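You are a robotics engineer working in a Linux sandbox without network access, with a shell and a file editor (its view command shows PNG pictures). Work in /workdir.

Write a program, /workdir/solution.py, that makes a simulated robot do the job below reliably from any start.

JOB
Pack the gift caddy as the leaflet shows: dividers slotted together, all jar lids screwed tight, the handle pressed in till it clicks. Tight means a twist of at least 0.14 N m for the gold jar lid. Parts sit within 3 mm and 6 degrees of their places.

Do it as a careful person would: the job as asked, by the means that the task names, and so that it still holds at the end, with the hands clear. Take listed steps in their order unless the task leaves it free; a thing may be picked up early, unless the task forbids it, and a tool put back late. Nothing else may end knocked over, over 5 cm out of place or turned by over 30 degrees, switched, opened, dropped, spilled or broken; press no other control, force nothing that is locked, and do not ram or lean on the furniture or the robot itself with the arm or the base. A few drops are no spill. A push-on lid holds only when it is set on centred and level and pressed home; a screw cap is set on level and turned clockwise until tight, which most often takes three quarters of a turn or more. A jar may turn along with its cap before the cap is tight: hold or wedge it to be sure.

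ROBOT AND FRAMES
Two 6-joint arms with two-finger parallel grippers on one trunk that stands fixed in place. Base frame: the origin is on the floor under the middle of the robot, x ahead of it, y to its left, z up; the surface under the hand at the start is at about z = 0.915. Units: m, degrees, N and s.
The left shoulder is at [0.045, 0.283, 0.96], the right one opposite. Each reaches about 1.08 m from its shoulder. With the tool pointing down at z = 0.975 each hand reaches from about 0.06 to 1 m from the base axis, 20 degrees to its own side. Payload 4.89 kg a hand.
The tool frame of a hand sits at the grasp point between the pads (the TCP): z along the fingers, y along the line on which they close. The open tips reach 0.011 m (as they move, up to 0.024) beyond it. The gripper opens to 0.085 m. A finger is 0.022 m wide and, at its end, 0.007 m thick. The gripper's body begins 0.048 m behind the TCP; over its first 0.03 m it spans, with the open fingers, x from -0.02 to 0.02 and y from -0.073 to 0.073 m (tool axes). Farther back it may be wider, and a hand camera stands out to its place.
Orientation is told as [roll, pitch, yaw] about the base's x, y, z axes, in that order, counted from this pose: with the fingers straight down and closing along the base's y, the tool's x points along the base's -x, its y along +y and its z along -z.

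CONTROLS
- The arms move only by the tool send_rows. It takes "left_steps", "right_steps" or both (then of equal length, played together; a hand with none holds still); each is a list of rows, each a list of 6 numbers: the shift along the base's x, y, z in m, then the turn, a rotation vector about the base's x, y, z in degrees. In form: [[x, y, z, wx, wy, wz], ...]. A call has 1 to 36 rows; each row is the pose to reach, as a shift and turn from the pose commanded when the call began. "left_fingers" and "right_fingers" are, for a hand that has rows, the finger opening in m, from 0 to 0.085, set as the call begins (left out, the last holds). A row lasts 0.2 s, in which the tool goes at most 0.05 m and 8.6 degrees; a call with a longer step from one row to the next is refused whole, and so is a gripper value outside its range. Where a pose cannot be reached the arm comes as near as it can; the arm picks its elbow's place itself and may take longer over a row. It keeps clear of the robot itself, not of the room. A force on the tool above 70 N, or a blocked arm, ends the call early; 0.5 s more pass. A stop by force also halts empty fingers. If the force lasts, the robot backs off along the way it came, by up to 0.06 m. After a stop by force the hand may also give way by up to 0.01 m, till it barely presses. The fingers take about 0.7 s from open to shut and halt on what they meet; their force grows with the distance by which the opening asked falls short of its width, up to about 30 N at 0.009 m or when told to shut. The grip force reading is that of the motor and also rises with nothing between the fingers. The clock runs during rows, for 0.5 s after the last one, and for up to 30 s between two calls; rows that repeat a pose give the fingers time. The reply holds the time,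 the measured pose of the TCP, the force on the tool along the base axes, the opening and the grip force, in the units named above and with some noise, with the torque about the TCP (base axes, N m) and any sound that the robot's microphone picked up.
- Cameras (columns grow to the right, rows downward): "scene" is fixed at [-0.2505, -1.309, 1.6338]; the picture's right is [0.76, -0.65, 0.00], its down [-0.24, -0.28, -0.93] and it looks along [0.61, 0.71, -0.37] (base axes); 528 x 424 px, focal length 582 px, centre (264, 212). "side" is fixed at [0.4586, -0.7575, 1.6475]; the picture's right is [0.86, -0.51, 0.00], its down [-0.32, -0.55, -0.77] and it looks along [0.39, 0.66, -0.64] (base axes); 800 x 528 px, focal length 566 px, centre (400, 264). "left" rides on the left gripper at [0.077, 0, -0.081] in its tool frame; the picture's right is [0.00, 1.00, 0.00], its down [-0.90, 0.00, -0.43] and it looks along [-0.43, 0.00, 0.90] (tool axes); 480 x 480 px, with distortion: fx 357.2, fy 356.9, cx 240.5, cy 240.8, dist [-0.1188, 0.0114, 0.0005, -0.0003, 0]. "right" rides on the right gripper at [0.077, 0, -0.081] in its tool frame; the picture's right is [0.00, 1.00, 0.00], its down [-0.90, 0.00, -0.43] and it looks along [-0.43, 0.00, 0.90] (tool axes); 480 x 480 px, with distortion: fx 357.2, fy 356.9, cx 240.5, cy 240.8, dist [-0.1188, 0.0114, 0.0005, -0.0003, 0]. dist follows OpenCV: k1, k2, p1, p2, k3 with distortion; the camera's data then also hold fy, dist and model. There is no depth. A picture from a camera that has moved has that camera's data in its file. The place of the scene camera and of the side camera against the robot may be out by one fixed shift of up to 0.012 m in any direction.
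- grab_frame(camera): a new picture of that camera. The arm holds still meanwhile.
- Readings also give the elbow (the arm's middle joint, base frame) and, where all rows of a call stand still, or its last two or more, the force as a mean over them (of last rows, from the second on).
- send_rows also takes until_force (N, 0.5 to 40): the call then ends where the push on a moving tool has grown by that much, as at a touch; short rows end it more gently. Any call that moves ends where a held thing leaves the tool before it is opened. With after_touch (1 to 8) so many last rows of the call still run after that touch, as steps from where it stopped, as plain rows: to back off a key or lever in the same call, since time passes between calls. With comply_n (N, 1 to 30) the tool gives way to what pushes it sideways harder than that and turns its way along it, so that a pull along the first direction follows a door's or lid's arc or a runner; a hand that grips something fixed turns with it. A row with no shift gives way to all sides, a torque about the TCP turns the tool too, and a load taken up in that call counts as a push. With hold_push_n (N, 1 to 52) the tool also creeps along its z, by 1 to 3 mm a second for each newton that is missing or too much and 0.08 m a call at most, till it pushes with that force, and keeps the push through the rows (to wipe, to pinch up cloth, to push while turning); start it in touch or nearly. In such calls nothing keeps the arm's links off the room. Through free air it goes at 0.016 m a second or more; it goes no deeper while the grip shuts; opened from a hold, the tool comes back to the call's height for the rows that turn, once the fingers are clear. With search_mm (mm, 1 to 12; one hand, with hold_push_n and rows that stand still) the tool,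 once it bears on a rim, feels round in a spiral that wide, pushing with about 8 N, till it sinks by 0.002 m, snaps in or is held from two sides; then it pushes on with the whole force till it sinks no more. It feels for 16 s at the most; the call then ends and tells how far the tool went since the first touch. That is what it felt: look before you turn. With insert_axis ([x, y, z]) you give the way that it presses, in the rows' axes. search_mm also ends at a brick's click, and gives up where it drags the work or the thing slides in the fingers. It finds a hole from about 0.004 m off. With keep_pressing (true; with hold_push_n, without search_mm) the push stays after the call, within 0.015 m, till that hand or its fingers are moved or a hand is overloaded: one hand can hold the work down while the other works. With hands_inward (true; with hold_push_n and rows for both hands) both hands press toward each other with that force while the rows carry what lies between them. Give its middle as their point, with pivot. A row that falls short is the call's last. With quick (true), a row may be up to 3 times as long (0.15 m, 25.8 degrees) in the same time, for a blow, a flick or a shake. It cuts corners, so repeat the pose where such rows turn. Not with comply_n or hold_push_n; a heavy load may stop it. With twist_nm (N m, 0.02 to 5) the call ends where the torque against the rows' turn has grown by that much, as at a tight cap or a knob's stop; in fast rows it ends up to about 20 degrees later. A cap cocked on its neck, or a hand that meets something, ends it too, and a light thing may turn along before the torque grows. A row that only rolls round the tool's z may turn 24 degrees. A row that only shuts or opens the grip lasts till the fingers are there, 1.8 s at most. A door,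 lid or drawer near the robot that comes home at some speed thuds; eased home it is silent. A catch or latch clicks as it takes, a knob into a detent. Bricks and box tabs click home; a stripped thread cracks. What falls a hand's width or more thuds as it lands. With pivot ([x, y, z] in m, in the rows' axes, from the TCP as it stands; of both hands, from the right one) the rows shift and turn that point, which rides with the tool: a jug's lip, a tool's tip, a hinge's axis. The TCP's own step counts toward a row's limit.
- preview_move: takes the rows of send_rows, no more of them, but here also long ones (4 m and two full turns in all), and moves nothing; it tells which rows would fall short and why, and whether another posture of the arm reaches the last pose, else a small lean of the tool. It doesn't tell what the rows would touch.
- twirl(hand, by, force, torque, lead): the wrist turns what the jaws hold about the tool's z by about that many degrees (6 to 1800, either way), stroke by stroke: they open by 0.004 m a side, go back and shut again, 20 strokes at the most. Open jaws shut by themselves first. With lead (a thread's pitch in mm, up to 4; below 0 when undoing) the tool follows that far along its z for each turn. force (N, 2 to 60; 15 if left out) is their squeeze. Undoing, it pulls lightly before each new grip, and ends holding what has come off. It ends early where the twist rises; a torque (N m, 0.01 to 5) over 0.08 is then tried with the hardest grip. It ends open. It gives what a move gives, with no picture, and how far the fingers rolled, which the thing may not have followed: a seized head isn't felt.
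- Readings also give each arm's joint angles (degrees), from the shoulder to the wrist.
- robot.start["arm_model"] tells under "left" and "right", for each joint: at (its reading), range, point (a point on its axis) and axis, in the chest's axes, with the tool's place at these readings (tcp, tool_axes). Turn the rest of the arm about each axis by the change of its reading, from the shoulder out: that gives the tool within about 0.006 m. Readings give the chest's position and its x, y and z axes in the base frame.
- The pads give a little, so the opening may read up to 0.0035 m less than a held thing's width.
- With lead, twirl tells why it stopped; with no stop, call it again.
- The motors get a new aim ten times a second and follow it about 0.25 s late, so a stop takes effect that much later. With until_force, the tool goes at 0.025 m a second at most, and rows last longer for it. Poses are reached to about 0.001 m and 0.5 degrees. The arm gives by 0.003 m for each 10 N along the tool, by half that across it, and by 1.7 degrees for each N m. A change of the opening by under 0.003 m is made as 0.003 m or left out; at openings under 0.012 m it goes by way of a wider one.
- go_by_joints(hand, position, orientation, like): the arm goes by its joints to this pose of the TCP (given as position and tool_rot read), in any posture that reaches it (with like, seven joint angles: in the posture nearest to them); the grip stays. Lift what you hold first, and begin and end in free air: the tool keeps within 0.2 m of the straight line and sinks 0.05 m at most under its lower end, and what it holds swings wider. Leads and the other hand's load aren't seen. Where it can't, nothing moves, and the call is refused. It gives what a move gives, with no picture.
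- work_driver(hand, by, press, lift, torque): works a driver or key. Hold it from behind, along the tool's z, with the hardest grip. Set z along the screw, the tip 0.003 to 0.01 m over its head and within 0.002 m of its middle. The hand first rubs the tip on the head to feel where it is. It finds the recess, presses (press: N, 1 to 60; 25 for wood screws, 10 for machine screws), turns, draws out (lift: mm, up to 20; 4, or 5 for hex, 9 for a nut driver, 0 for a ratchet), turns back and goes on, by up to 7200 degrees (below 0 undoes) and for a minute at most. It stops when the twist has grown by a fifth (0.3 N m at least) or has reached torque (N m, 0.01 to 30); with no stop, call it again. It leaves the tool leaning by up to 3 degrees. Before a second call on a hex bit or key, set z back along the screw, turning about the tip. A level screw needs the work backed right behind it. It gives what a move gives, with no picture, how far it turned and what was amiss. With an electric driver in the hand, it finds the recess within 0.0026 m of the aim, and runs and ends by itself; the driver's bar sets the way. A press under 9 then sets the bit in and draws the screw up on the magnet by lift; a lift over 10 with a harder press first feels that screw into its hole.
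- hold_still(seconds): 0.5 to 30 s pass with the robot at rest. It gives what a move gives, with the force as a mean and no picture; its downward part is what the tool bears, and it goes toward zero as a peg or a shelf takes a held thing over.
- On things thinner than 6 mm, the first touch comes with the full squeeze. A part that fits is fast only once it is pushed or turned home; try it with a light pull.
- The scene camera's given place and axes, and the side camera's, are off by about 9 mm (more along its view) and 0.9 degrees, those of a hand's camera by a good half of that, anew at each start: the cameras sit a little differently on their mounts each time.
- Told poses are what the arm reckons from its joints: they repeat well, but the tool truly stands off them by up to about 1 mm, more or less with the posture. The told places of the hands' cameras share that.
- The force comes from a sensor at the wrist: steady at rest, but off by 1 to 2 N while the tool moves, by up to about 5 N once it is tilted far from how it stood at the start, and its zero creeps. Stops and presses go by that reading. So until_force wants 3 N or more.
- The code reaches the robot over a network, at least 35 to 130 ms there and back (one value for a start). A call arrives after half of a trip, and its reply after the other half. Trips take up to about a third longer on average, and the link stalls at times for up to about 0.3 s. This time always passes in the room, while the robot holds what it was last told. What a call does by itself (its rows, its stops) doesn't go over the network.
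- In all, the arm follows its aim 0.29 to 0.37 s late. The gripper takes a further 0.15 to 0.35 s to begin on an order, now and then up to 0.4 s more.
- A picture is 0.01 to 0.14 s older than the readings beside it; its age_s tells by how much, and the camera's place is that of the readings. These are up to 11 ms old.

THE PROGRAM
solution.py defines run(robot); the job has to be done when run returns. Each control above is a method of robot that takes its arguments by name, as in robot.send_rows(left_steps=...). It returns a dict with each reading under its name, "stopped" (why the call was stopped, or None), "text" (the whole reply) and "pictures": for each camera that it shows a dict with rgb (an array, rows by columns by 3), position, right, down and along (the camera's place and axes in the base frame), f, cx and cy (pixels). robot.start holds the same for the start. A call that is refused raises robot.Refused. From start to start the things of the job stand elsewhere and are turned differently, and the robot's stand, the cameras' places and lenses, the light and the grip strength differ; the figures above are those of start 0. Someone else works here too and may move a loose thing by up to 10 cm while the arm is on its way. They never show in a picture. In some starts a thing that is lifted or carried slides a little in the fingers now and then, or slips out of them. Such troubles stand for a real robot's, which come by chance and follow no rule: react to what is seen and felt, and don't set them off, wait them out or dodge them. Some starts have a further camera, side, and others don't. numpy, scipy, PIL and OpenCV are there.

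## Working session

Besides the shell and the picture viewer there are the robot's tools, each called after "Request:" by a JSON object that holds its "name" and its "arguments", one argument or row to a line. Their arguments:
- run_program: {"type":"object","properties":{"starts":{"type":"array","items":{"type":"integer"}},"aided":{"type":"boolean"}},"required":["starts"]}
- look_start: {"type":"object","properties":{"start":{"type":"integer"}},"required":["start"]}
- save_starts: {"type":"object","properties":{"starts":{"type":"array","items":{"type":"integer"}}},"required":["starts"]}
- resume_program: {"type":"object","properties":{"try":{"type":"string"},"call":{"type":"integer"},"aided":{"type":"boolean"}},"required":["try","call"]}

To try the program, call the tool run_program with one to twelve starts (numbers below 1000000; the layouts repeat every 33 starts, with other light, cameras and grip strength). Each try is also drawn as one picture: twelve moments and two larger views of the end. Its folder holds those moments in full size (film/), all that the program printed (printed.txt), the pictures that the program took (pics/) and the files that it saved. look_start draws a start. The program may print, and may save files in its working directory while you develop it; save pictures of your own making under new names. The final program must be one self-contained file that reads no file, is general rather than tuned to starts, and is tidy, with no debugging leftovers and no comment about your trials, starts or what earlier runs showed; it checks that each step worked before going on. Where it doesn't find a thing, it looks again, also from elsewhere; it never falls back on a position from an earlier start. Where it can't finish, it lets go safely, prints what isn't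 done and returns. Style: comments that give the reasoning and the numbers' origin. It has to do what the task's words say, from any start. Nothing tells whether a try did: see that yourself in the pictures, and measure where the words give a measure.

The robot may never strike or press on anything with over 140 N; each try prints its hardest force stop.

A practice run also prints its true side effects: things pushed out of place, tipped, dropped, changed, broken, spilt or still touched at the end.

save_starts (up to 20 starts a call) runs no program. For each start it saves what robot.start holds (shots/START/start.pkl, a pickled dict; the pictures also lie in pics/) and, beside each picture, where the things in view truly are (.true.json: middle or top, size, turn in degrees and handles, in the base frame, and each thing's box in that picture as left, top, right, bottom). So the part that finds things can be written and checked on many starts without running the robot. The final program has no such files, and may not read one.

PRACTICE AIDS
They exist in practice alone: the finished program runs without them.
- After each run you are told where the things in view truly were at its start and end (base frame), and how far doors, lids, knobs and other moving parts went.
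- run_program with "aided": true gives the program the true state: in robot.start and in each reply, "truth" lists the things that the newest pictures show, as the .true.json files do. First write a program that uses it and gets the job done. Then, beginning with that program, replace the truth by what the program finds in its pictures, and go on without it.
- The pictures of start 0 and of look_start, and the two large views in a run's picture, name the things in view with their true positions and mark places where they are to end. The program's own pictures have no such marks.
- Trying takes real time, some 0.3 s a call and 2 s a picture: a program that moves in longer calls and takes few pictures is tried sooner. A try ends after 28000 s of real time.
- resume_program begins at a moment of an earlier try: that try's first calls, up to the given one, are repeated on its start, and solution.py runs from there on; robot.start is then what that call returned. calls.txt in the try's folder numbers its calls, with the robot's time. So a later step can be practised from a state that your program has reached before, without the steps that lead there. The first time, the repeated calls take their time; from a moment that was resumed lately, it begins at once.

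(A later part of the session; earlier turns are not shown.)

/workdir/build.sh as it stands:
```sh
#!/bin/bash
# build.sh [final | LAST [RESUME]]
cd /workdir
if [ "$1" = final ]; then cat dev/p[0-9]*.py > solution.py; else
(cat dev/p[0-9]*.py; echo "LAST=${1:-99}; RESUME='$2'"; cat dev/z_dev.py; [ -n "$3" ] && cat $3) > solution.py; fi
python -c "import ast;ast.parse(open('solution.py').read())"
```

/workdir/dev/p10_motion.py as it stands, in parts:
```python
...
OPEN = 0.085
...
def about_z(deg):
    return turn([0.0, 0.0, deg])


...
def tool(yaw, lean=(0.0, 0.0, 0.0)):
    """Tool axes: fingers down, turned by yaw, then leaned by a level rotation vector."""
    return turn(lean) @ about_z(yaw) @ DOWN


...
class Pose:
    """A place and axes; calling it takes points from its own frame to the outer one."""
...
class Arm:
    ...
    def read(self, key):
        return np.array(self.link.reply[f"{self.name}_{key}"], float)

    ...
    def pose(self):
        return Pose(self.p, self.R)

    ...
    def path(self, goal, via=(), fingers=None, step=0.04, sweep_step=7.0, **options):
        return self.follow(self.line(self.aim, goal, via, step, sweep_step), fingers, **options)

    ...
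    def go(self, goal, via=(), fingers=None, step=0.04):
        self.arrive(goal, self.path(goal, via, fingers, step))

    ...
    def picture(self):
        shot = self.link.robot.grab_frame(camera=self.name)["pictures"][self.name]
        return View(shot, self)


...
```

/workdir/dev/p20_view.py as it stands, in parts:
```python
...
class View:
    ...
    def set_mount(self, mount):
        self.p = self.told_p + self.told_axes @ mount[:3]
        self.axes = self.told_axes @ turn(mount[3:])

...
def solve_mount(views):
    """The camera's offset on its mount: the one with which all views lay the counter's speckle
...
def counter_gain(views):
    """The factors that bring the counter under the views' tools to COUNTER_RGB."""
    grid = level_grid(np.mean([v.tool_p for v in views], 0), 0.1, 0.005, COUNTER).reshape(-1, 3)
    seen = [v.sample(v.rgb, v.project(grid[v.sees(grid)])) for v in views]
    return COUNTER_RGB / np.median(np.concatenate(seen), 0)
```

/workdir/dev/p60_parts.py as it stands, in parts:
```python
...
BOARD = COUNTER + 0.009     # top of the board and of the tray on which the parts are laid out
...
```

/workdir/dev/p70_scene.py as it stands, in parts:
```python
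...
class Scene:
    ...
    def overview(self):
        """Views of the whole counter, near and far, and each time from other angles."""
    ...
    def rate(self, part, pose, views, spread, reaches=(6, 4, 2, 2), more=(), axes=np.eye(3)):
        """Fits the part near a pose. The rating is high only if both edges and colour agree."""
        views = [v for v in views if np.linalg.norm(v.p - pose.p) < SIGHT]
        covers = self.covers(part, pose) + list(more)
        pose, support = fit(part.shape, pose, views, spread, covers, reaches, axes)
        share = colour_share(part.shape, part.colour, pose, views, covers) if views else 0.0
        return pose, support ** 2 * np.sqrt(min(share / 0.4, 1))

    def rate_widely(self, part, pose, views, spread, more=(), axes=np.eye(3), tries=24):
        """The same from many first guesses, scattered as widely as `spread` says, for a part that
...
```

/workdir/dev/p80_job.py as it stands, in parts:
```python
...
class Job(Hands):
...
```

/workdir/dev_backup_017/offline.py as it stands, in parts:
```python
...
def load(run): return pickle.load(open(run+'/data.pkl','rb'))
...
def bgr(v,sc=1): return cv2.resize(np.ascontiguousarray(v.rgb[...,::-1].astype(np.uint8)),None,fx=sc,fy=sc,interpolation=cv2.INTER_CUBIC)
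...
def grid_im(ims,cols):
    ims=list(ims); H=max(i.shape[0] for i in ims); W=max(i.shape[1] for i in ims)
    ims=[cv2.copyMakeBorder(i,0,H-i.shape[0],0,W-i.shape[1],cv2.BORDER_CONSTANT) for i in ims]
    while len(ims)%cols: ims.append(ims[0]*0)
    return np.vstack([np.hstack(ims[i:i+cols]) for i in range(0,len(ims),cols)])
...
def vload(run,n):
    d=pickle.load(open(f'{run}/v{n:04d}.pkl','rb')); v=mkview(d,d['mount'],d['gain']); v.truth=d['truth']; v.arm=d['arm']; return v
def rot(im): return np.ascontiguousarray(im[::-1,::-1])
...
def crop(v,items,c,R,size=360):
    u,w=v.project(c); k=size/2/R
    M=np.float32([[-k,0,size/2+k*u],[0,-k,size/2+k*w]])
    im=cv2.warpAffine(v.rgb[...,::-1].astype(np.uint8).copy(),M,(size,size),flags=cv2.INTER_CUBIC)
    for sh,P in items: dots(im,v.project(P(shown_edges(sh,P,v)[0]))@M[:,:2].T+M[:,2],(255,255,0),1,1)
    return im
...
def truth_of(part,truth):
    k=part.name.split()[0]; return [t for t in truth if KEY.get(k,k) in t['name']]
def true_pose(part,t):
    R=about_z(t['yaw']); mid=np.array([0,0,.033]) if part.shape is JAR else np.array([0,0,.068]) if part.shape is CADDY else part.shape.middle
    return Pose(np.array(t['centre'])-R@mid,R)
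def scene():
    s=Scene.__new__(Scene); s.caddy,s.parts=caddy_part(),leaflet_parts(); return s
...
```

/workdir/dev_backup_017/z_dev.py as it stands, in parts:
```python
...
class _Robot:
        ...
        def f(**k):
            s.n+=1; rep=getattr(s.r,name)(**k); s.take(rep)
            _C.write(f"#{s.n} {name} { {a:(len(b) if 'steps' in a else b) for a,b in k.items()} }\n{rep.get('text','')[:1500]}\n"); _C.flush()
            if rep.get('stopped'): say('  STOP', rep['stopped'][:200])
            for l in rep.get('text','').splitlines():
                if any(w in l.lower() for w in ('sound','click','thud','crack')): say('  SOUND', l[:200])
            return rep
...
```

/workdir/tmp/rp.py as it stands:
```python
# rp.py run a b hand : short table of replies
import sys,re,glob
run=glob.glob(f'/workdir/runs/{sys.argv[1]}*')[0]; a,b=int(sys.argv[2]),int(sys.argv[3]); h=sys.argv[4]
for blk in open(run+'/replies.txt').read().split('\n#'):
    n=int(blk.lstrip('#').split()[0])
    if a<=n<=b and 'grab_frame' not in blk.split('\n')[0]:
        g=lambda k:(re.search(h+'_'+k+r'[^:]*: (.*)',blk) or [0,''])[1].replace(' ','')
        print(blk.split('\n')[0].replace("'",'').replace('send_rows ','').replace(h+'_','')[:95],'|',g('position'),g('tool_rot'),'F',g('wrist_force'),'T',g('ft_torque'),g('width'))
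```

View /workdir/tmp/a.png

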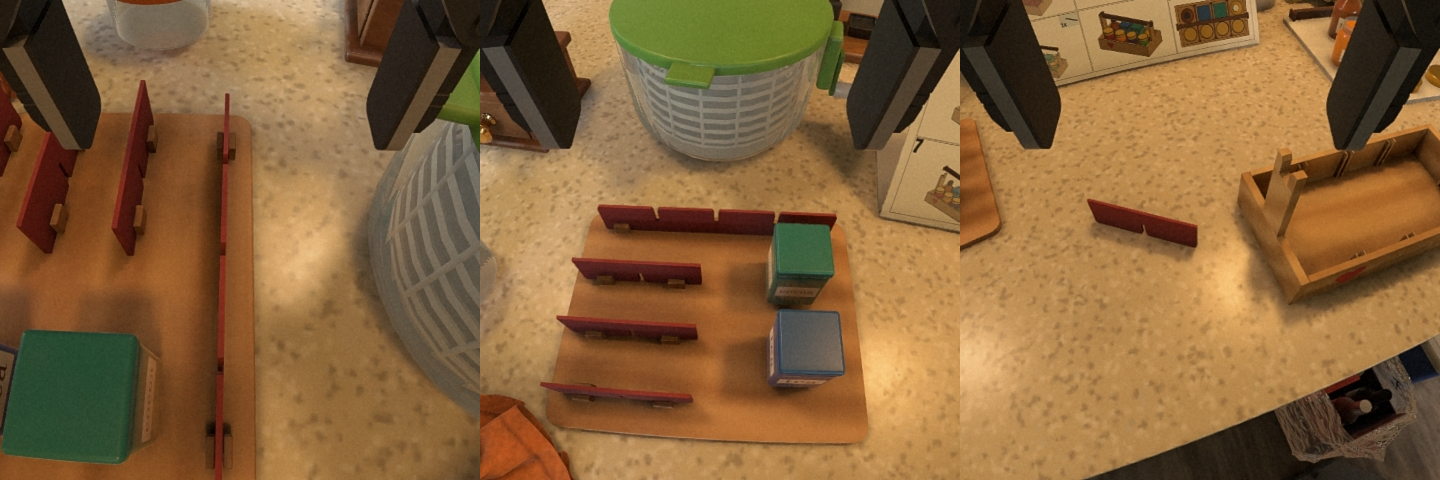

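```bash
cd /workdir; awk -F'[# ]' '$2>=1185 && $2<=1321' runs/018_start4/log.txt | grep -v -e 'side caddy' -e 'STOP' -e plan -e grip| cut -c1-125; awk -F'[# ]' '$2>=1597' runs/018_start4/log.txt | grep -v -e 'side caddy' -e 'own caddy' -e 'STOP' | cut -c1-125 | head -64
```

```text
#1197 own caddy r=0.46 [0.5865 0.0295 0.916 ] -90.0 t0.2 err [ 0.6 -0.4  0.3] 0.0 tilt 0
#1197 packed lid 2 r=0.60 [0.5555 0.0603 0.98  ] 8.5 t3.1 err [-0.5  0.7  1.3] 76.5 tilt 0
#1197 seat error [-0.7342 -0.7254 -0.4818] 2.9225
#1197 ==== step 16 t 2300.0000 cpu 63
#1201 hover lid 3 r=0.77 [ 0.7708 -0.1761  0.9225] -0.0 t0.0 err [-0.2 -0.1 -1.2] 94.0 tilt 0
#1205 carry 21 0.0220
#1208 own caddy r=0.56 [0.5864 0.0295 0.9159] -90.0 t0.2 err [ 0.5 -0.3  0.2] 0.0 tilt 0
#1208 held lid 3 r=0.69 [ 0.5566 -0.0001  1.0055] 10.1 t0.1 err [ 0.6 -0.1 -2.2] 94.1 tilt 0
#1212 down [ 0.2146 -0.1951 -0.0406] [-0.3 -0.5  0.5]
#1213 first [ 0.2146 -0.1951 -0.1406] [-1.1 -1.3  8.7] [ 0.06 -0.01 -0.02]
#1220 own caddy r=0.41 [0.5862 0.0292 0.9159] -89.9 t0.2 err [ 0.4 -0.6  0.2] 0.1 tilt 0
#1220 packed lid 3 r=0.66 [ 0.5568 -0.0013  0.9805] 10.1 t0.0 err [ 0.8 -0.3 -1.2] 94.1 tilt 0
#1220 seat error [ 0.6728  0.7597 -0.017 ] 0.1624
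#1225 stroke [-0.6668  0.2258  0.5524] 99.9997 [-3.3  0.1 12.9] 0.0288
#1230 stroke [ 0.6332  0.7258 -0.3476] 99.8999 [-1.9 -1.1 14.5] 0.0284
#1235 stroke [ 0.0332  0.7258 -0.6476] 59.9000 [ 0.6 -0.4  2.3] 0.0252
#1240 stroke [ 0.7332  0.4258 -0.6476] 1.1998 [ 0.6 -0.3  3. ] 0.0252
#1246 own caddy r=0.52 [0.5861 0.0295 0.9157] -90.0 t0.2 err [ 0.3 -0.4 -0. ] 0.0 tilt 0
#1246 packed lid 3 r=0.44 [ 0.5565 -0.0006  0.9801] 10.1 t0.0 err [-0.5 -0.6  0.4] -2.9 tilt 0
#1246 ASKEW lid 3 r=0.58 [ 0.559  -0.0017  0.978 ] 10.8 t4.5 err [ 1.8 -1.3 -1.7] -2.2 tilt 0
#1246 seat error [ 1.2852  3.1473 -2.3193] 4.4960
#1259 own caddy r=0.42 [0.5862 0.0292 0.916 ] -90.0 t0.2 err [ 0.3 -0.6  0.3] 0.0 tilt 0
#1259 packed lid 3 r=0.51 [ 0.5559 -0.0007  0.9787] 10.8 t4.3 err [ 0.6 -0.3 -1. ] -2.2 tilt 0
#1259 seat error [ 0.0444 -0.0649 -1.9282] 4.2727
#1272 own caddy r=0.38 [0.5863 0.0289 0.9157] -90.1 t0.1 err [ 0.4 -1.  -0. ] -0.1 tilt 0
#1272 packed lid 3 r=0.65 [ 0.5561 -0.0011  0.9783] 10.9 t4.3 err [ 0.8 -0.7 -1.4] -2.1 tilt 0
#1272 seat error [ 0.1771  0.0982 -1.9776] 4.2639
#1285 own caddy r=0.36 [0.5864 0.0287 0.9159] -90.1 t0.1 err [ 0.5 -1.2  0.2] -0.1 tilt 0
#1285 packed lid 3 r=0.47 [ 0.5559 -0.0015  0.9786] 11.0 t4.3 err [-0.4 -1.1 -1.2] -2.0 tilt 0
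#1285 seat error [ 0.3272 -0.1634 -1.9275] 4.3125
#1294 TROUBLE the lid 3 does not stay at its place [ 0.5557 -0.0011  0.9788] t 2482.4000
#1299 own caddy r=0.34 [0.5863 0.0286 0.9159] -90.1 t0.1 err [ 0.4 -1.3  0.2] -0.1 tilt 0
#1299 packed lid 3 r=0.67 [ 0.5555 -0.0011  0.9788] 11.2 t4.3 err [ 0.2 -0.7 -1. ] -1.8 tilt 0
#1299 seat error [-0.1209 -0.444  -1.7517] 4.3028
#1305 stroke [0.5319 0.4221 0.7381] 99.6002 [-1.7 -2.  14.4] 0.0281
#1310 stroke [ 0.1319 -0.0779  0.5381] 99.5002 [-1.7 -1.3 14.5] 0.0281
#1315 stroke [0.8319 0.6221 0.0381] 0.9001 [-1.5 -0.8  5.3] 0.0383
#1321 own caddy r=0.48 [0.5862 0.0295 0.9157] -90.0 t0.1 err [ 0.3 -0.4  0. ] 0.0 tilt 0
#1321 packed lid 3 r=0.46 [ 0.5556 -0.0007  0.9788] 11.3 t4.3 err [-1.7  0.7  0. ] -165.7 tilt 0
#1321 ASKEW lid 3 r=0.71 [ 0.5556 -0.0007  0.9794] 11.2 t3.3 err [-1.6  0.6  0.7] -165.8 tilt 0
#1321 seat error [ 0.3109 -0.3248 -0.9759] 3.2504
#1597 GIVEUP lid 3
#1597 ==== step 17 t 3052.2000 cpu 74
#1597 plan lid 4 0.2400 right [-0.  0.  0. -0.] [-40.  -0.   0.   0.]
#1601 hover lid 4 r=0.68 [ 0.7672 -0.2466  0.9219] -0.0 t0.0 err [ 1.2 -0.6 -1.8] 94.0 tilt 0
#1605 grip lid 4 0.0461 t 3068.2000
#1605 carry 21 0.0611
#1609 held lid 4 r=0.49 [ 0.557  -0.061   1.0054] -40.0 t0.1 err [ 1.  -1.  -2.3] 94.0 tilt 0
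#1609 SLID lid 4 r=0.64 [ 0.5538 -0.0581  1.0083] -40.1 t1.7 err [-2.3  2.   0.6] 93.9 tilt 0
#1612 held lid 4 r=0.67 [ 0.5566 -0.0619  1.0056] -40.1 t0.1 err [-2.4  2.1  0.9] 93.9 tilt 2
#1615 down [-0.0655 -0.0199  9.2653] [-0.1 -0.1 -0.2]
#1618 down [ 1.2345 -1.0199  9.2653] [-0.4 -0.3  0. ]
#1622 down [-1.4655  0.9801  5.3653] [0. 0. 1.]
#1625 down [1.1345 0.7801 8.3653] [-0.6 -0.7 -0.1]
#1628 down [-0.7655 -0.9199  9.1653] [ 0.3 -0.3  0.2]
#1632 down [ 2.2345 -2.2199  7.7653] [ 0.2 -0.2  0.3]
#1636 down [-2.3655  1.9801  5.3653] [ 0.1 -0.5  0.1]
#1639 down [1.4345 2.0801 8.1653] [ 0.2 -0.2 -0.7]
#1642 down [-1.6655 -2.0199 10.5653] [ 0.1 -0.2  0.3]
#1642 TROUBLE the lid 4 does not go down to its place [ 0.5556 -0.0636  0.9909] t 3118.3000
#1642 carry 18 0.1050
#1655  lid 4 r=0.85 [ 0.7708 -0.247   0.9218] -0.0 t0.0 err [ 0.8 -1.  -1.9] 95.0 tilt 0
#1655 plan lid 4 0.2400 right [-0.  0. -0.  0.] [-40.  -0.   0.   0.]
#1659 hover lid 4 r=0.65 [ 0.7716 -0.2468  0.9215] 0.0 t0.0 err [ 1.6 -0.8 -2.2] 95.0 tilt 0
#1663 grip lid 4 0.0461 t 3164.9000
#1663 carry 21 0.0616
#1667 held lid 4 r=0.76 [ 0.5573 -0.0619  1.0058] -40.0 t0.1 err [ 1.3 -0.9 -1.9] 96.0 tilt 0
#1671 down [0.2632 0.0825 0.0705] [-0.5  0.1  0.5]
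#1672 first [ 0.3632  0.2825 -0.0295] [-1.  -1.1  8.8] [-0.02  0.01 -0.01]
#1679 packed lid 4 r=0.71 [ 0.5571 -0.0614  0.9806] -40.0 t0.1 err [ 1.1 -0.4 -1.1] 96.0 tilt 0
#1679 seat error [0.0984 0.9537 0.0742] 0.0761
#1684 stroke [-0.0949  0.6187  0.9142] 59.7000 [-1.  -1.3 14.3] 0.0288
#1689 stroke [0.4051 0.0187 0.7142] 60.1017 [-0.5  0.  14.7] 0.0256
#1694 stroke [ 0.1051  0.8187 -0.2858] 59.8998 [-2.5  0.7 14. ] 0.0281
#1699 stroke [ 0.6051  1.4187 -1.1858] 60.0000 [-1.4 -0.8 30.7] 0.0288
#1704 stroke [ 0.4051  0.9187 -0.8858] 23.8998 [ 0.3 -1.2  2.4] 0.0275
#1709 stroke [ 0.8051  0.2187 -1.9858] 2.3997 [ 0.2 -1.   0.3] 0.0367
#1715 packed lid 4 r=0.12 [ 0.5574 -0.0613  0.9805] -40.0 t0.1 err [-2.6 -1.3  0.8] 2.0 tilt 0
#1715 ASKEW lid 4 r=0.58 [ 0.5606 -0.0613  0.978 ] -39.3 t4.5 err [ 0.4 -0.9 -1.7] 2.7 tilt 0
#1715 seat error [-0.2545  4.2804 -2.4343] 4.5087
#1715 plan lid 4 0.6800 right [-39.  -4.  -2.   0.] [-39.  -4.  -2.   0.]
#1721 grip lid 4 0.0464 t 3290.6000
#1728 packed lid 4 r=0.55 [ 0.5568 -0.0614  0.9785] -39.4 t4.5 err [ 0.6  0.  -1.2] 3.6 tilt 0
#1728 ASKEW lid 4 r=0.72 [ 0.5551 -0.0608  0.9781] -38.4 t1.5 err [-1.   0.3 -1.6] 4.6 tilt 0
#1728 seat error [-0.63   -1.1384 -2.3977] 1.5392
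#1728 ==== step 18 t 3298.4000 cpu 76
#1728 plan handle 4.6300 right [ 86.  -1. -15.   0.] [ 90.   0. -15.   0.]
#1732 hover handle r=0.56 [ 0.9829 -0.2246  0.923 ] 86.4 t0.3 
#1736 grip handle 0.0121 t 3318.3000
#1736 carry 31 0.0002
#1740 held handle r=0.12 [0.5876 0.0291 1.0629] 89.9 t0.2 
#1740 SLID handle r=0.52 [0.5867 0.0297 1.0683] 89.4 t0.8 
#1743 held handle r=0.50 [0.5866 0.0298 1.0622] 90.0 t0.2 
#1746 hook 0.0020 [-0.3 -0.5 -0.8] [ 0.08 -0.07 -0.03]
#1749 pull 0.0065 [-1.5  0.1  0.1] [ 0.12 -0.01  0.12]
#1749 shift 1.1076
#1752 level [-0.7699  1.9529 17.8299] [-1.1  0.  -0.1] [-0.22 -0.04  0.21]
#1753 touch [-0.7699  1.8529 18.1299] [-0.2 -0.4 -0.8] [0.04 0.01 0.02]
#1756 pressed [-1.0699  2.3529 11.7299] [-0.9 -0.2 10.4]
#1762 packed handle r=0.06 [0.5858 0.0311 1.0445] 90.2 t1.2 
#1762 ASKEW handle r=0.64 [0.5865 0.0314 1.0449] 91.3 t4.2 
#1762 seat error [-1.7956 -0.577  12.2009] 4.2406
#1764 top [ 0.1613  0.2245 12.5495] [ 0.4 -0.1  0.6]
#1765 pressed 15 [-0.2387  0.2245 12.3495] [-1.1 -0.6 15.5]
#1766 pressed 25 [-0.4387  0.2245 12.3495] [-1.9 -0.8 25.2]
```

```bash
cd /workdir; ls runs/018_start4/v17[3-6]*.pkl | sed 's/.*v//;s/.pkl//' | tr '\n' ' '; python - <<'EOF'
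import sys; sys.path.insert(0,'/workdir/dev')
from offline import *
R='/workdir/runs/018_start4'
ims=[]
for n in (1743,1748,1751,1755,1762):
    v=vload(R,n)
    C=Pose([.5865,.0295,.9157],about_z(-90))
    ims.append(crop(v,[],C([-.125,0,.125]),55,300)); ims.append(crop(v,[],C([.125,0,.125]),35,300))
ims=ims[0::2]+ims[1::2]
cv2.imwrite('/workdir/tmp/a.png',grid_im(ims,5))
EOF
python tmp/rp.py 018_start4 1744 1757 right | cut -c1-200
```

```text
1732 1739 1740 1742 1743 1747 1748 1750 1751 1754 1755 1761 1762 1744 {steps: 2} | [0.5899,0.0289,1.0858] [-0.2,-0.6,90.4] F [0.5,-0.2,-0.5] T [0.02,0.05,-0.03] 0.0121
1745 {steps: 2} | [0.5902,0.032,1.085] [-0.4,1.2,90.4] F [-1.1,-1.1,-0.3] T [0.15,-0.19,-0.02] 0.0121
1746 {steps: 9, until_force: 4.0} | [0.5902,0.0328,1.0748] [-0.2,1.4,91.1] F [-0.3,-0.5,-0.8] T [0.08,-0.07,-0.03] 0.0121
1749 {steps: 23, until_force: 3} | [0.5899,0.0307,1.0749] [-0.1,1.3,90.9] F [-1.5,0.1,0.1] T [0.12,-0.01,0.12] 0.0121
1752 {steps: 10, until_force: 4.0} | [0.5894,0.0307,1.0741] [-0.5,1.2,90.7] F [-1.1,0.0,-0.1] T [-0.22,-0.04,0.21] 0.0121
1753 {steps: 28, until_force: 4.0} | [0.5894,0.0306,1.0744] [-0.3,0.8,90.7] F [-0.2,-0.4,-0.8] T [0.04,0.01,0.02] 0.0121
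1756 {steps: 8, hold_push_n: 12} | [0.5891,0.0311,1.068] [-0.6,0.5,90.6] F [-0.9,-0.2,10.4] T [-0.27,-0.03,0.22] 0.0121
1757 {steps: 2, fingers: 0.019} | [0.5891,0.0311,1.068] [-0.6,0.5,90.6] F [0.1,0.0,0.2] T [0.0,0.0,-0.01] 0.0187
```

View /workdir/tmp/a.png

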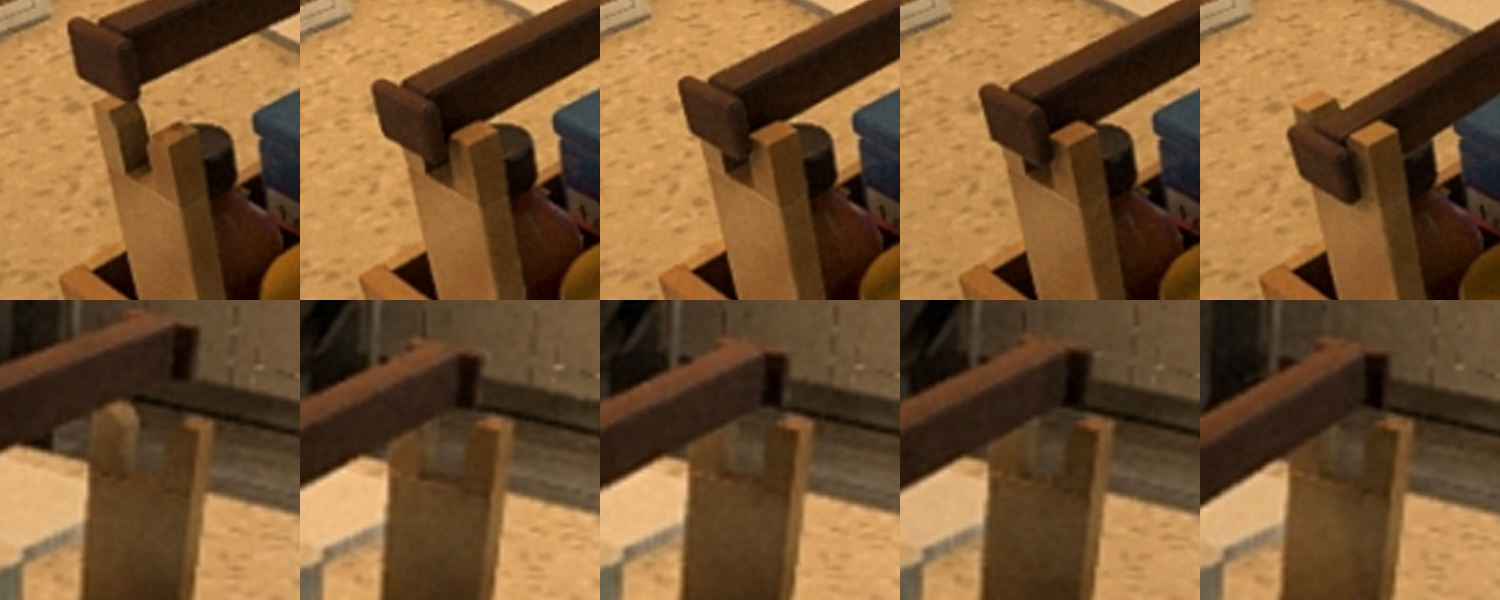

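```bash
cd /workdir; for s in 1 2 5; do grep '^#46  lid' runs/018_start$s/log.txt | cut -c1-70; done; python - <<'EOF'
import sys; sys.path.insert(0,'/workdir/dev')
from offline import *
ims=[]
for s in (1,2,5):
    R=f'/workdir/runs/018_start{s}'
    ims.append(rot(bgr(vload(R,42),1)))
cv2.imwrite('/workdir/tmp/a.png',grid_im(ims,3))
EOF
```

```text
#46  lid 1 r=0.80 [ 0.7606 -0.2207  0.9221] -0.0 t0.1 err [ 0.6 -0.7 -
#46  lid 2 r=0.77 [ 0.7608 -0.3608  0.9216] 0.0 t0.1 err [ 0.8 -0.8 -2
#46  lid 3 r=0.76 [ 0.7608 -0.2908  0.9216] -0.0 t0.1 err [ 0.8 -0.8 -
#46  lid 4 r=0.74 [ 0.7352 -0.4538  0.9207] -1.3 t19.3 err [-26.7 -94.
#46  lid 1 r=0.81 [ 0.7274 -0.2954  0.9228] -0.0 t0.1 err [-30.6 -64.4
#46  lid 2 r=0.79 [ 0.7653 -0.0906  0.9233] -0.0 t0.1 err [-0.7  0.4 -
#46  lid 3 r=0.76 [ 0.7564 -0.2299  0.9236] -0.0 t0.0 err [-1.6  1.1 -
#46  lid 4 r=0.70 [ 0.7604 -0.16    0.9238] -0.0 t0.1 err [-1.6  1.   
#46  lid 1 r=0.82 [ 0.76   -0.433   0.9201] -0.0 t0.0 err [ 3.  -1.  -
#46  lid 2 r=0.79 [ 0.7518 -0.3631  0.921 ] 0.0 t0.0 err [ 2.8 -0.2 -2
#46  lid 3 r=0.76 [ 0.7678 -0.5029  0.9196] 0.0 t0.0 err [ 10.8 -70.9 
#46  lid 4 r=0.75 [ 0.7439 -0.2936  0.9209] 0.0 t0.0 err [ 2.9 -0.6 -2
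```

View /workdir/tmp/a.png

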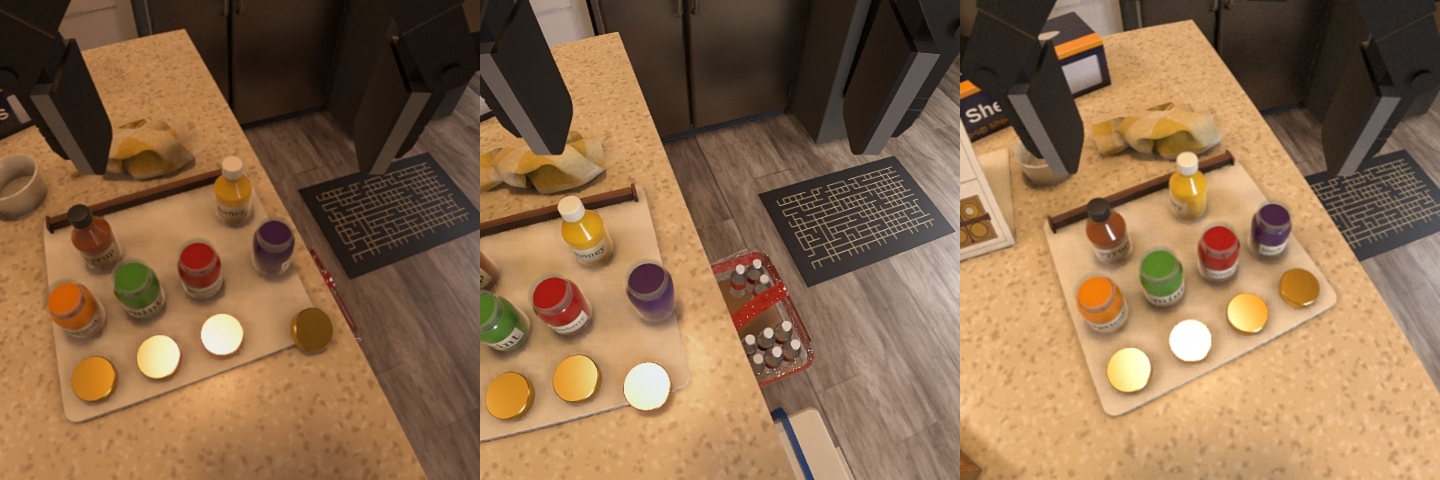

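```bash
cd /workdir/tmp; cat > common.py <<'EOF'
import sys; sys.path.insert(0,'/workdir/dev')
from offline import *
import re
def events(run,tags):
    """yield (scene, part, view number, line) for log lines with the tags"""
    R='/workdir/runs/'+run; step=0
    for l in open(R+'/log.txt').read().splitlines():
        m=re.match(r'#(\d+) ==== step (\d+)',l)
        if m: step=int(m[2])
        m=re.match(r'#(\d+) (\w+) ([a-z 0-9]+?) r=([\d.]+) \[(.*?)\] (\S+) t(\S+)',l)
        if not m or m[2] not in tags: continue
        St=pickle.load(open(f'{R}/s{step}.pkl','rb')); S=scene()
        for p,d in zip([S.caddy,*S.parts],St['parts']):
            p.pose=Pose(*d['pose']) if d['pose'] is not None else None; p.packed=d['packed']
        part=[p for p in [S.caddy,*S.parts] if p.name==m[3]][0]
        yield S,part,int(m[1]),Pose([float(x) for x in m[5].split()],about_z(float(m[6]))),float(m[4]),R
def nearest_truth(part,v,p):
    ts=[true_pose(part,t) for t in truth_of(part,v.truth)]
    T=min(ts,key=lambda T:np.linalg.norm(T.p-p),default=None)
    return T if T is not None and np.linalg.norm(T.p-p)<.012 else None
EOF
cat > t14.py <<'EOF'
from common import *
for run in ('018_start1','018_start2','018_start4','018_start5'):
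    seen=set(); out=[]
    for S,part,n,P,r0,R in events(run,('hover',)):
        if part.name in seen or part is S.caddy: continue
        seen.add(part.name); v=vload(R,n); T=nearest_truth(part,v,P.p)
        if T is None: continue
        t0=time.process_time()
        G=part.pose if part.pose is not None and np.linalg.norm(part.pose.p-P.p)<.02 else P
        F,r=S.rate_widely(part,G,[v],(0.004,0.004,0.006,0.3,0.3,2),tries=10)
        G=Pose(F.p+(v.p-F.p)*(BOARD-F.p[2])/(v.p-F.p)[2],F.R)
        H,r2=S.rate(part,G,[v],(0.002,0.002,0.0005,0.3,0.3,1),(3,2,2))
        out.append(f'{part.name[:5]} z{(F.p[2]-BOARD)*1000:.1f} r{r:.2f}>{r2:.2f} {np.round((H.p-T.p)[:2]*1000,1)}')
    print(run,' | '.join(out))
EOF
python t14.py
```

```text
018_start1 long  z-1.8 r0.84>0.84 [-0.7 -1.8] | short z0.8 r0.83>0.84 [ 0.4 -0.1] | short z-0.3 r0.86>0.86 [ 0.1 -0.5] | short z-0.3 r0.85>0.85 [0.9 0.3] | cocoa z-1.6 r0.56>0.52 [ 0.4 -0.9] | tea t z-0.9 r0.70>0.69 [-0.2 -1.4] | maple z-2.4 r0.49>0.49 [0.2 0.3] | honey z-1.9 r0.56>0.48 [-0.  -0.1] | straw z-1.7 r0.47>0.45 [ 0.1 -0. ] | apric z-2.6 r0.41>0.37 [-0.1 -0.4] | blueb z-1.7 r0.43>0.39 [ 0.5 -0.5] | mint  z-5.8 r0.41>0.23 [1.8 0.2] | lid 1 z-2.3 r0.60>0.62 [-0.4  0.1] | lid 2 z-9.3 r0.01>0.01 [-6.1 -1. ]
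018_start2 long  z-3.7 r0.66>0.67 [-0.1  0. ] | short z-7.1 r0.67>0.65 [-0.7 -0.7] | short z-1.2 r0.81>0.81 [-0.8 -0.4] | short z-2.3 r0.42>0.41 [3.5 3. ] | cocoa z-0.9 r0.39>0.39 [2.7 0.1] | tea t z-1.1 r0.49>0.42 [-1.1  0.8] | maple z-0.6 r0.55>0.53 [-1.1  1. ] | honey z-0.6 r0.60>0.59 [-1.2  1.1] | straw z0.0 r0.57>0.58 [-0.3  0.7] | apric z-0.1 r0.58>0.59 [-0.6  0.2] | blueb z-0.1 r0.49>0.49 [-1.   0.6] | mint  z-4.8 r0.51>0.38 [0.  0.4] | lid 2 z-1.0 r0.72>0.73 [-0.9  0.7] | lid 3 z-0.9 r0.78>0.73 [-1.3  0.7]
018_start4 long  z-3.6 r0.79>0.79 [-0.1 -1.5] | short z-0.2 r0.83>0.82 [-0.6 -0.3] | short z-0.1 r0.83>0.83 [-0.2  0. ] | short z-0.6 r0.87>0.87 [-0.5  0.3] | cocoa z1.0 r0.47>0.48 [-0.6  0.6] | tea t z-0.6 r0.56>0.52 [-1.   0.2] | maple z-0.8 r0.48>0.44 [-0.5 -0.6] | honey z-4.3 r0.50>0.57 [ 1.  -1.7] | straw z-2.0 r0.53>0.50 [ 0.5 -1.5] | apric z-0.5 r0.54>0.55 [-0.1 -0.2] | blueb z0.2 r0.49>0.49 [ 0.1 -1.4] | mint  z-5.7 r0.45>0.34 [ 1.4 -0.5] | lid 2 z-1.6 r0.69>0.70 [-0.  -0.6] | lid 3 z-1.7 r0.74>0.76 [-0.7 -0.4] | lid 4 z-4.9 r0.62>0.42 [-0.2 -0.9]
018_start5 long  z-1.9 r0.82>0.80 [ 0.6 -1.5] | short z-0.4 r0.81>0.82 [0.7 0.5] | short z-0.8 r0.82>0.85 [0.9 0.9] | short z-0.4 r0.83>0.83 [1.6 0.3] | cocoa z-1.6 r0.37>0.33 [1.4 0.2] | tea t z-0.9 r0.56>0.48 [1.6 0.2] | maple z-4.1 r0.61>0.50 [0.9 0.2] | honey z-3.4 r0.55>0.43 [1.4 0.1] | straw z-3.5 r0.45>0.39 [ 0.6 -0.1] | apric z-3.4 r0.51>0.44 [ 1.1 -0.4] | blueb z-5.9 r0.50>0.32 [ 2.  -0.1] | mint  z-3.7 r0.48>0.38 [1.  0.5] | lid 1 z-3.9 r0.71>0.62 [ 0.9 -0.5] | lid 2 z-6.5 r0.62>0.45 [ 0.8 -0.3]
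```

```bash
cd /workdir; cat > dev/x7.py <<'EOF'
def _cal(self):
    for arm in self.arms.values():
        s=arm.side
        for dx,dy,z,R in ((0,0,1.10,tool(90)),(0,0,1.15,tool(45,(0,15,0))),(0,0,1.10,tool(0)),(0,0,1.08,tool(-45,(10,10,0))),(0,0,1.10,tool(-90)),
                          (0,-.06,1.09,tool(0)),(0,.06,1.09,tool(0)),(-.06,0,1.09,tool(0)),(-.03,0,1.22,tool(0)),(-.06,0,1.09,tool(0,(0,-20,0)))):
            arm.go(Pose([.58+dx,s*(.25+dy),z],R),fingers=OPEN); arm.picture()
    self.overview()
Job.begin=_cal
EOF
./build.sh 1 '' dev/x7.py
```

```text
(no output)
```

Request:
{"name": "run_program", "arguments": {
  "starts": [5,2,7],
  "aided": true
}}

```text
start 5: the program ran to its end; ended at 92 s after 66 calls; force stops 0; side effects: none; picture: runs/019_start5/film.png
truly, at the start (base frame, m): pine gift caddy middle [0.75, 0.012, 0.983], turned 40.0 degrees; long card divider middle [0.874, 0.387, 0.945], turned -93.0 degrees; short card divider middle [0.818, 0.461, 0.945], turned -93.0 degrees; short card divider middle [0.763, 0.464, 0.945], turned -93.0 degrees; short card divider middle [0.708, 0.467, 0.945], turned -93.0 degrees; strawberry jam jar middle [0.829, -0.424, 0.957], turned -83.0 degrees; apricot jam jar middle [0.813, -0.285, 0.957], turned -83.0 degrees; blueberry jam jar middle [0.837, -0.494, 0.957], turned -83.0 degrees; mint jelly jar middle [0.821, -0.355, 0.957], turned -83.0 degrees; maple syrup bottle middle [0.893, -0.311, 0.97], turned -83.0 degrees; blue tea tin middle [0.738, 0.32, 0.962], turned -93.0 degrees; teal cocoa tin middle [0.814, 0.316, 0.962], turned -93.0 degrees; honey bottle middle [0.923, -0.42, 0.97], turned -173.0 degrees; gold jar lid middle [0.741, -0.293, 0.93], turned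 -83.0 degrees; gold jar lid middle [0.749, -0.363, 0.93], turned -83.0 degrees; gold jar lid middle [0.757, -0.432, 0.93], turned -83.0 degrees
truly, at the end (base frame, m): pine gift caddy middle [0.75, 0.012, 0.983], turned 40.0 degrees; long card divider middle [0.874, 0.387, 0.945], turned -93.0 degrees; short card divider middle [0.818, 0.461, 0.945], turned -93.0 degrees; short card divider middle [0.763, 0.464, 0.945], turned -93.0 degrees; short card divider middle [0.708, 0.467, 0.945], turned -93.0 degrees; strawberry jam jar middle [0.829, -0.424, 0.957], turned -83.0 degrees; apricot jam jar middle [0.813, -0.285, 0.957], turned -83.0 degrees; blueberry jam jar middle [0.837, -0.494, 0.957], turned -83.0 degrees; mint jelly jar middle [0.821, -0.355, 0.957], turned -83.0 degrees; maple syrup bottle middle [0.893, -0.311, 0.97], turned -83.0 degrees; blue tea tin middle [0.738, 0.32, 0.962], turned -93.0 degrees; teal cocoa tin middle [0.814, 0.316, 0.962], turned -93.0 degrees; honey bottle middle [0.923, -0.42, 0.97], turned -173.0 degrees; gold jar lid middle [0.741, -0.293, 0.93], turned -83.0 degrees; gold jar lid middle [0.749, -0.363, 0.93], turned -83.0 degrees; gold jar lid middle [0.757, -0.432, 0.93], turned -83.0 degrees

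start 2: the program ran to its end; ended at 89 s after 66 calls; force stops 0; side effects: none; picture: runs/019_start2/film.png
truly, at the start (base frame, m): pine gift caddy middle [0.771, 0.237, 0.983], turned -86.0 degrees; long card divider middle [0.905, 0.575, 0.945], turned -98.0 degrees; short card divider middle [0.855, 0.653, 0.945], turned -98.0 degrees; short card divider middle [0.801, 0.661, 0.945], turned -98.0 degrees; short card divider middle [0.747, 0.669, 0.945], turned -98.0 degrees; strawberry jam jar middle [0.83, -0.235, 0.957], turned -93.0 degrees; apricot jam jar middle [0.838, -0.095, 0.957], turned -93.0 degrees; blueberry jam jar middle [0.814, -0.327, 0.957], turned 96.0 degrees; mint jelly jar middle [0.834, -0.165, 0.957], turned -93.0 degrees; maple syrup bottle middle [0.912, -0.135, 0.97], turned -93.0 degrees; blue tea tin middle [0.764, 0.52, 0.962], turned -98.0 degrees; teal cocoa tin middle [0.839, 0.509, 0.962], turned -98.0 degrees; honey bottle middle [0.904, -0.275, 0.97], turned -93.0 degrees; gold jar lid middle [0.766, -0.091, 0.93], turned -93.0 degrees; gold jar lid middle [0.762, -0.161, 0.93], turned -93.0 degrees; gold jar lid middle [0.758, -0.231, 0.93], turned -93.0 degrees
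truly, at the end (base frame, m): pine gift caddy middle [0.771, 0.237, 0.983], turned -86.0 degrees; long card divider middle [0.905, 0.575, 0.945], turned -98.0 degrees; short card divider middle [0.855, 0.653, 0.945], turned -98.0 degrees; short card divider middle [0.801, 0.661, 0.945], turned -98.0 degrees; short card divider middle [0.747, 0.669, 0.945], turned -98.0 degrees; strawberry jam jar middle [0.83, -0.235, 0.957], turned -93.0 degrees; apricot jam jar middle [0.838, -0.095, 0.957], turned -93.0 degrees; blueberry jam jar middle [0.814, -0.327, 0.957], turned 96.0 degrees; mint jelly jar middle [0.834, -0.165, 0.957], turned -93.0 degrees; maple syrup bottle middle [0.912, -0.135, 0.97], turned -93.0 degrees; blue tea tin middle [0.764, 0.52, 0.962], turned -98.0 degrees; teal cocoa tin middle [0.839, 0.509, 0.962], turned -98.0 degrees; honey bottle middle [0.904, -0.275, 0.97], turned -93.0 degrees; gold jar lid middle [0.766, -0.091, 0.93], turned -93.0 degrees; gold jar lid middle [0.762, -0.161, 0.93], turned -93.0 degrees; gold jar lid middle [0.758, -0.231, 0.93], turned -93.0 degrees

start 7: the program ran to its end; ended at 88 s after 66 calls; force stops 0; side effects: none; picture: runs/019_start7/film.png
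truly, at the start (base frame, m): pine gift caddy middle [0.753, 0.081, 0.983], turned 82.0 degrees; long card divider middle [0.881, 0.493, 0.945], turned -82.0 degrees; short card divider middle [0.811, 0.553, 0.945], turned -82.0 degrees; short card divider middle [0.757, 0.545, 0.945], turned -82.0 degrees; short card divider middle [0.703, 0.537, 0.945], turned -82.0 degrees; strawberry jam jar middle [0.846, -0.357, 0.957], turned -86.0 degrees; apricot jam jar middle [0.837, -0.218, 0.957], turned -86.0 degrees; blueberry jam jar middle [0.851, -0.427, 0.957], turned -86.0 degrees; mint jelly jar middle [0.841, -0.288, 0.957], turned -86.0 degrees; maple syrup bottle middle [0.915, -0.248, 0.97], turned -86.0 degrees; blue tea tin middle [0.761, 0.399, 0.962], turned -82.0 degrees; teal cocoa tin middle [0.836, 0.41, 0.962], turned -82.0 degrees; honey bottle middle [0.921, -0.427, 0.97], turned -119.0 degrees; gold jar lid middle [0.765, -0.222, 0.93], turned -86.0 degrees; gold jar lid middle [0.77, -0.292, 0.93], turned -86.0 degrees; gold jar lid middle [0.774, -0.362, 0.93], turned -86.0 degrees
truly, at the end (base frame, m): pine gift caddy middle [0.753, 0.081, 0.983], turned 82.0 degrees; long card divider middle [0.881, 0.493, 0.945], turned -82.0 degrees; short card divider middle [0.811, 0.553, 0.945], turned -82.0 degrees; short card divider middle [0.757, 0.545, 0.945], turned -82.0 degrees; short card divider middle [0.703, 0.537, 0.945], turned -82.0 degrees; strawberry jam jar middle [0.846, -0.357, 0.957], turned -86.0 degrees; apricot jam jar middle [0.837, -0.218, 0.957], turned -86.0 degrees; blueberry jam jar middle [0.851, -0.427, 0.957], turned -86.0 degrees; mint jelly jar middle [0.841, -0.288, 0.957], turned -86.0 degrees; maple syrup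 bottle middle [0.915, -0.248, 0.97], turned -86.0 degrees; blue tea tin middle [0.761, 0.399, 0.962], turned -82.0 degrees; teal cocoa tin middle [0.836, 0.41, 0.962], turned -82.0 degrees; honey bottle middle [0.921, -0.427, 0.97], turned -119.0 degrees; gold jar lid middle [0.765, -0.222, 0.93], turned -86.0 degrees; gold jar lid middle [0.77, -0.292, 0.93], turned -86.0 degrees; gold jar lid middle [0.774, -0.362, 0.93], turned -86.0 degrees
```

```bash
cd /workdir/tmp; cat > t15.py <<'EOF'
from common import *
for s in (5,2,7):
    R=f'/workdir/runs/019_start{s}'
    ns=sorted(int(f[-8:-4]) for f in glob.glob(R+'/v*.pkl'))
    for k,h in enumerate(('left','right')):
        cal=ns[10*k:10*k+10]; ov=ns[20+6*k:26+6*k]
        for name,sub in (('old',[0,1,2,3,4]),('all',range(10)),('new',[0,5,6,4,9]),('new2',[0,5,6,4,8]),('new3',[0,5,6,4,8,9])):
            vs=[vload(R,cal[i]) for i in sub]; m,mis,n=solve_mount(vs); g=counter_gain(vs)
            O=[vload(R,n_) for n_ in ov]; T={}
            for v in O:
                v.set_mount(m); v.gain=g
                for t in v.truth: T[t['name'],tuple(t['centre'])]=t
            S=scene(); E=[]
            for part in S.parts[1:2]+S.parts[4:6] if k==0 else S.parts[6:13]:
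                for t in truth_of(part,list(T.values())):
                    P=true_pose(part,t); F,r=S.rate(part,P,O,(0.004,0.004,0.006,.3,.3,2)); E.append(F.p-[*P.p[:2],BOARD])
            print(s,h,name.ljust(4),np.round(m[:3]*1000,1),np.round(m[3:],2),f'{mis*1000:.2f}',n,'err',np.round(np.median(E,0)*1000,1))
EOF
python t15.py
```

```text
5 left old  [ 0.7 -1.9  7.1] [-0.09  0.14 -0.3 ] 0.09 2488 err [ 1.8 -0.3 -0.9]
5 left all  [ 0.7 -1.7  6.3] [-0.03  0.15 -0.38] 0.12 10537 err [ 1.1 -0.3  0.4]
5 left new  [ 0.9 -1.4  5.6] [-0.01  0.1  -0.34] 0.11 2207 err [ 1.  -0.5  0.8]
5 left new2 [ 1.  -8.5 20.2] [-0.03  0.09 -0.35] 0.07 1034 err [ 0.9 -0.5 -5.1]
5 left new3 [ 0.8 -1.4  5.6] [-0.03  0.13 -0.34] 0.10 3350 err [ 1.  -0.4  0.8]
5 right old  [ 1.3  1.  -6.3] [ 0.26  0.02 -0.46] 0.12 2834 err [1.9 0.2 0.5]
5 right all  [ 1.1  1.5 -6.5] [ 0.41  0.02 -0.3 ] 0.15 12205 err [ 1.3 -0.1  0.1]
5 right new  [ 1.5  1.7 -6.6] [ 0.44 -0.07 -0.19] 0.10 2558 err [ 1.2 -0.4 -0. ]
5 right new2 [ 1.1 -0.1 -2.5] [ 0.46 -0.   -0.18] 0.09 2170 err [ 1.4 -0.3 -4.8]
5 right new3 [ 1.1  1.8 -6.5] [ 0.47 -0.   -0.19] 0.10 3971 err [ 1.1 -0.3 -0.2]
2 left old  [ 0.7  0.3 -3.3] [-0.03 -0.15 -0.46] 0.08 2805 err [ 0.8 -0.2 -0.2]
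2 left all  [ 0.7  0.7 -3. ] [ 0.04 -0.1  -0.64] 0.14 11961 err [-0. -0.  0.]
2 left new  [ 0.7  0.1 -2.4] [-0.03 -0.08 -0.75] 0.13 2518 err [-0.1  0.2 -0.4]
2 left new2 [ 0.8  4.2 -9.9] [ 0.05 -0.1  -0.75] 0.10 2636 err [-0.7  0.   8. ]
2 left new3 [ 0.7  0.4 -2.3] [ 0.02 -0.08 -0.75] 0.11 3830 err [-0.2  0.2 -0.6]
2 right old  [-2.7 -2.  10.2] [ 0.45 -0.47  0.25] 0.16 2683 err [-0.9  0.5 -0.2]
2 right all  [-2.  -2.7 11. ] [ 0.35 -0.56  0.06] 0.16 11252 err [-0.5  0.6 -1. ]
2 right new  [-2.2 -2.4 11.3] [ 0.42 -0.52 -0.  ] 0.14 2318 err [-0.6  0.8 -1.5]
2 right new2 [ -2.2  13.  -21.8] [ 0.36 -0.51 -0.1 ] inf 0 err [-0.7  1.2  1.7]
2 right new3 [-2.  -2.7 11.2] [ 0.35 -0.56 -0.01] 0.13 3596 err [-0.5  0.6 -1.2]
7 left old  [1.6 2.4 4.5] [-0.07  0.16  0.61] 0.13 2567 err [ 1.4  1.4 -0.5]
7 left all  [1.5 2.7 3.7] [-0.03  0.22  0.34] 0.15 11320 err [ 0.1  1.6 -0. ]
7 left new  [1.3 2.9 3.1] [-0.03  0.31  0.16] 0.14 2297 err [-0.2  2.1  0.9]
7 left new2 [  1.6  20.  -32.9] [-0.03  0.26  0.13] inf 0 err [ 0.1  1.8 -1.4]
7 left new3 [1.6 2.9 3.2] [-0.02  0.26  0.16] 0.12 3594 err [-0.1  1.9  0.7]
7 right old  [-1.8  3.1  3.4] [ 0.49  0.4  -0.18] 0.10 2704 err [ 0.2 -0.3 -1.8]
7 right all  [-2.1  3.6  2.4] [ 0.58  0.46 -0.18] 0.11 11600 err [-0.4 -0.  -0.8]
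7 right new  [-1.7  3.1  2. ] [ 0.45  0.39 -0.21] 0.11 2475 err [-0.3 -0.2 -0.3]
7 right new2 [-2.2  4.4  1.4] [ 0.61  0.48 -0.24] 0.07 199 err [-0.4  0.   0.2]
7 right new3 [-2.1  3.7  2.2] [ 0.59  0.48 -0.2 ] 0.12 3711 err [-0.5  0.1 -0.7]
```

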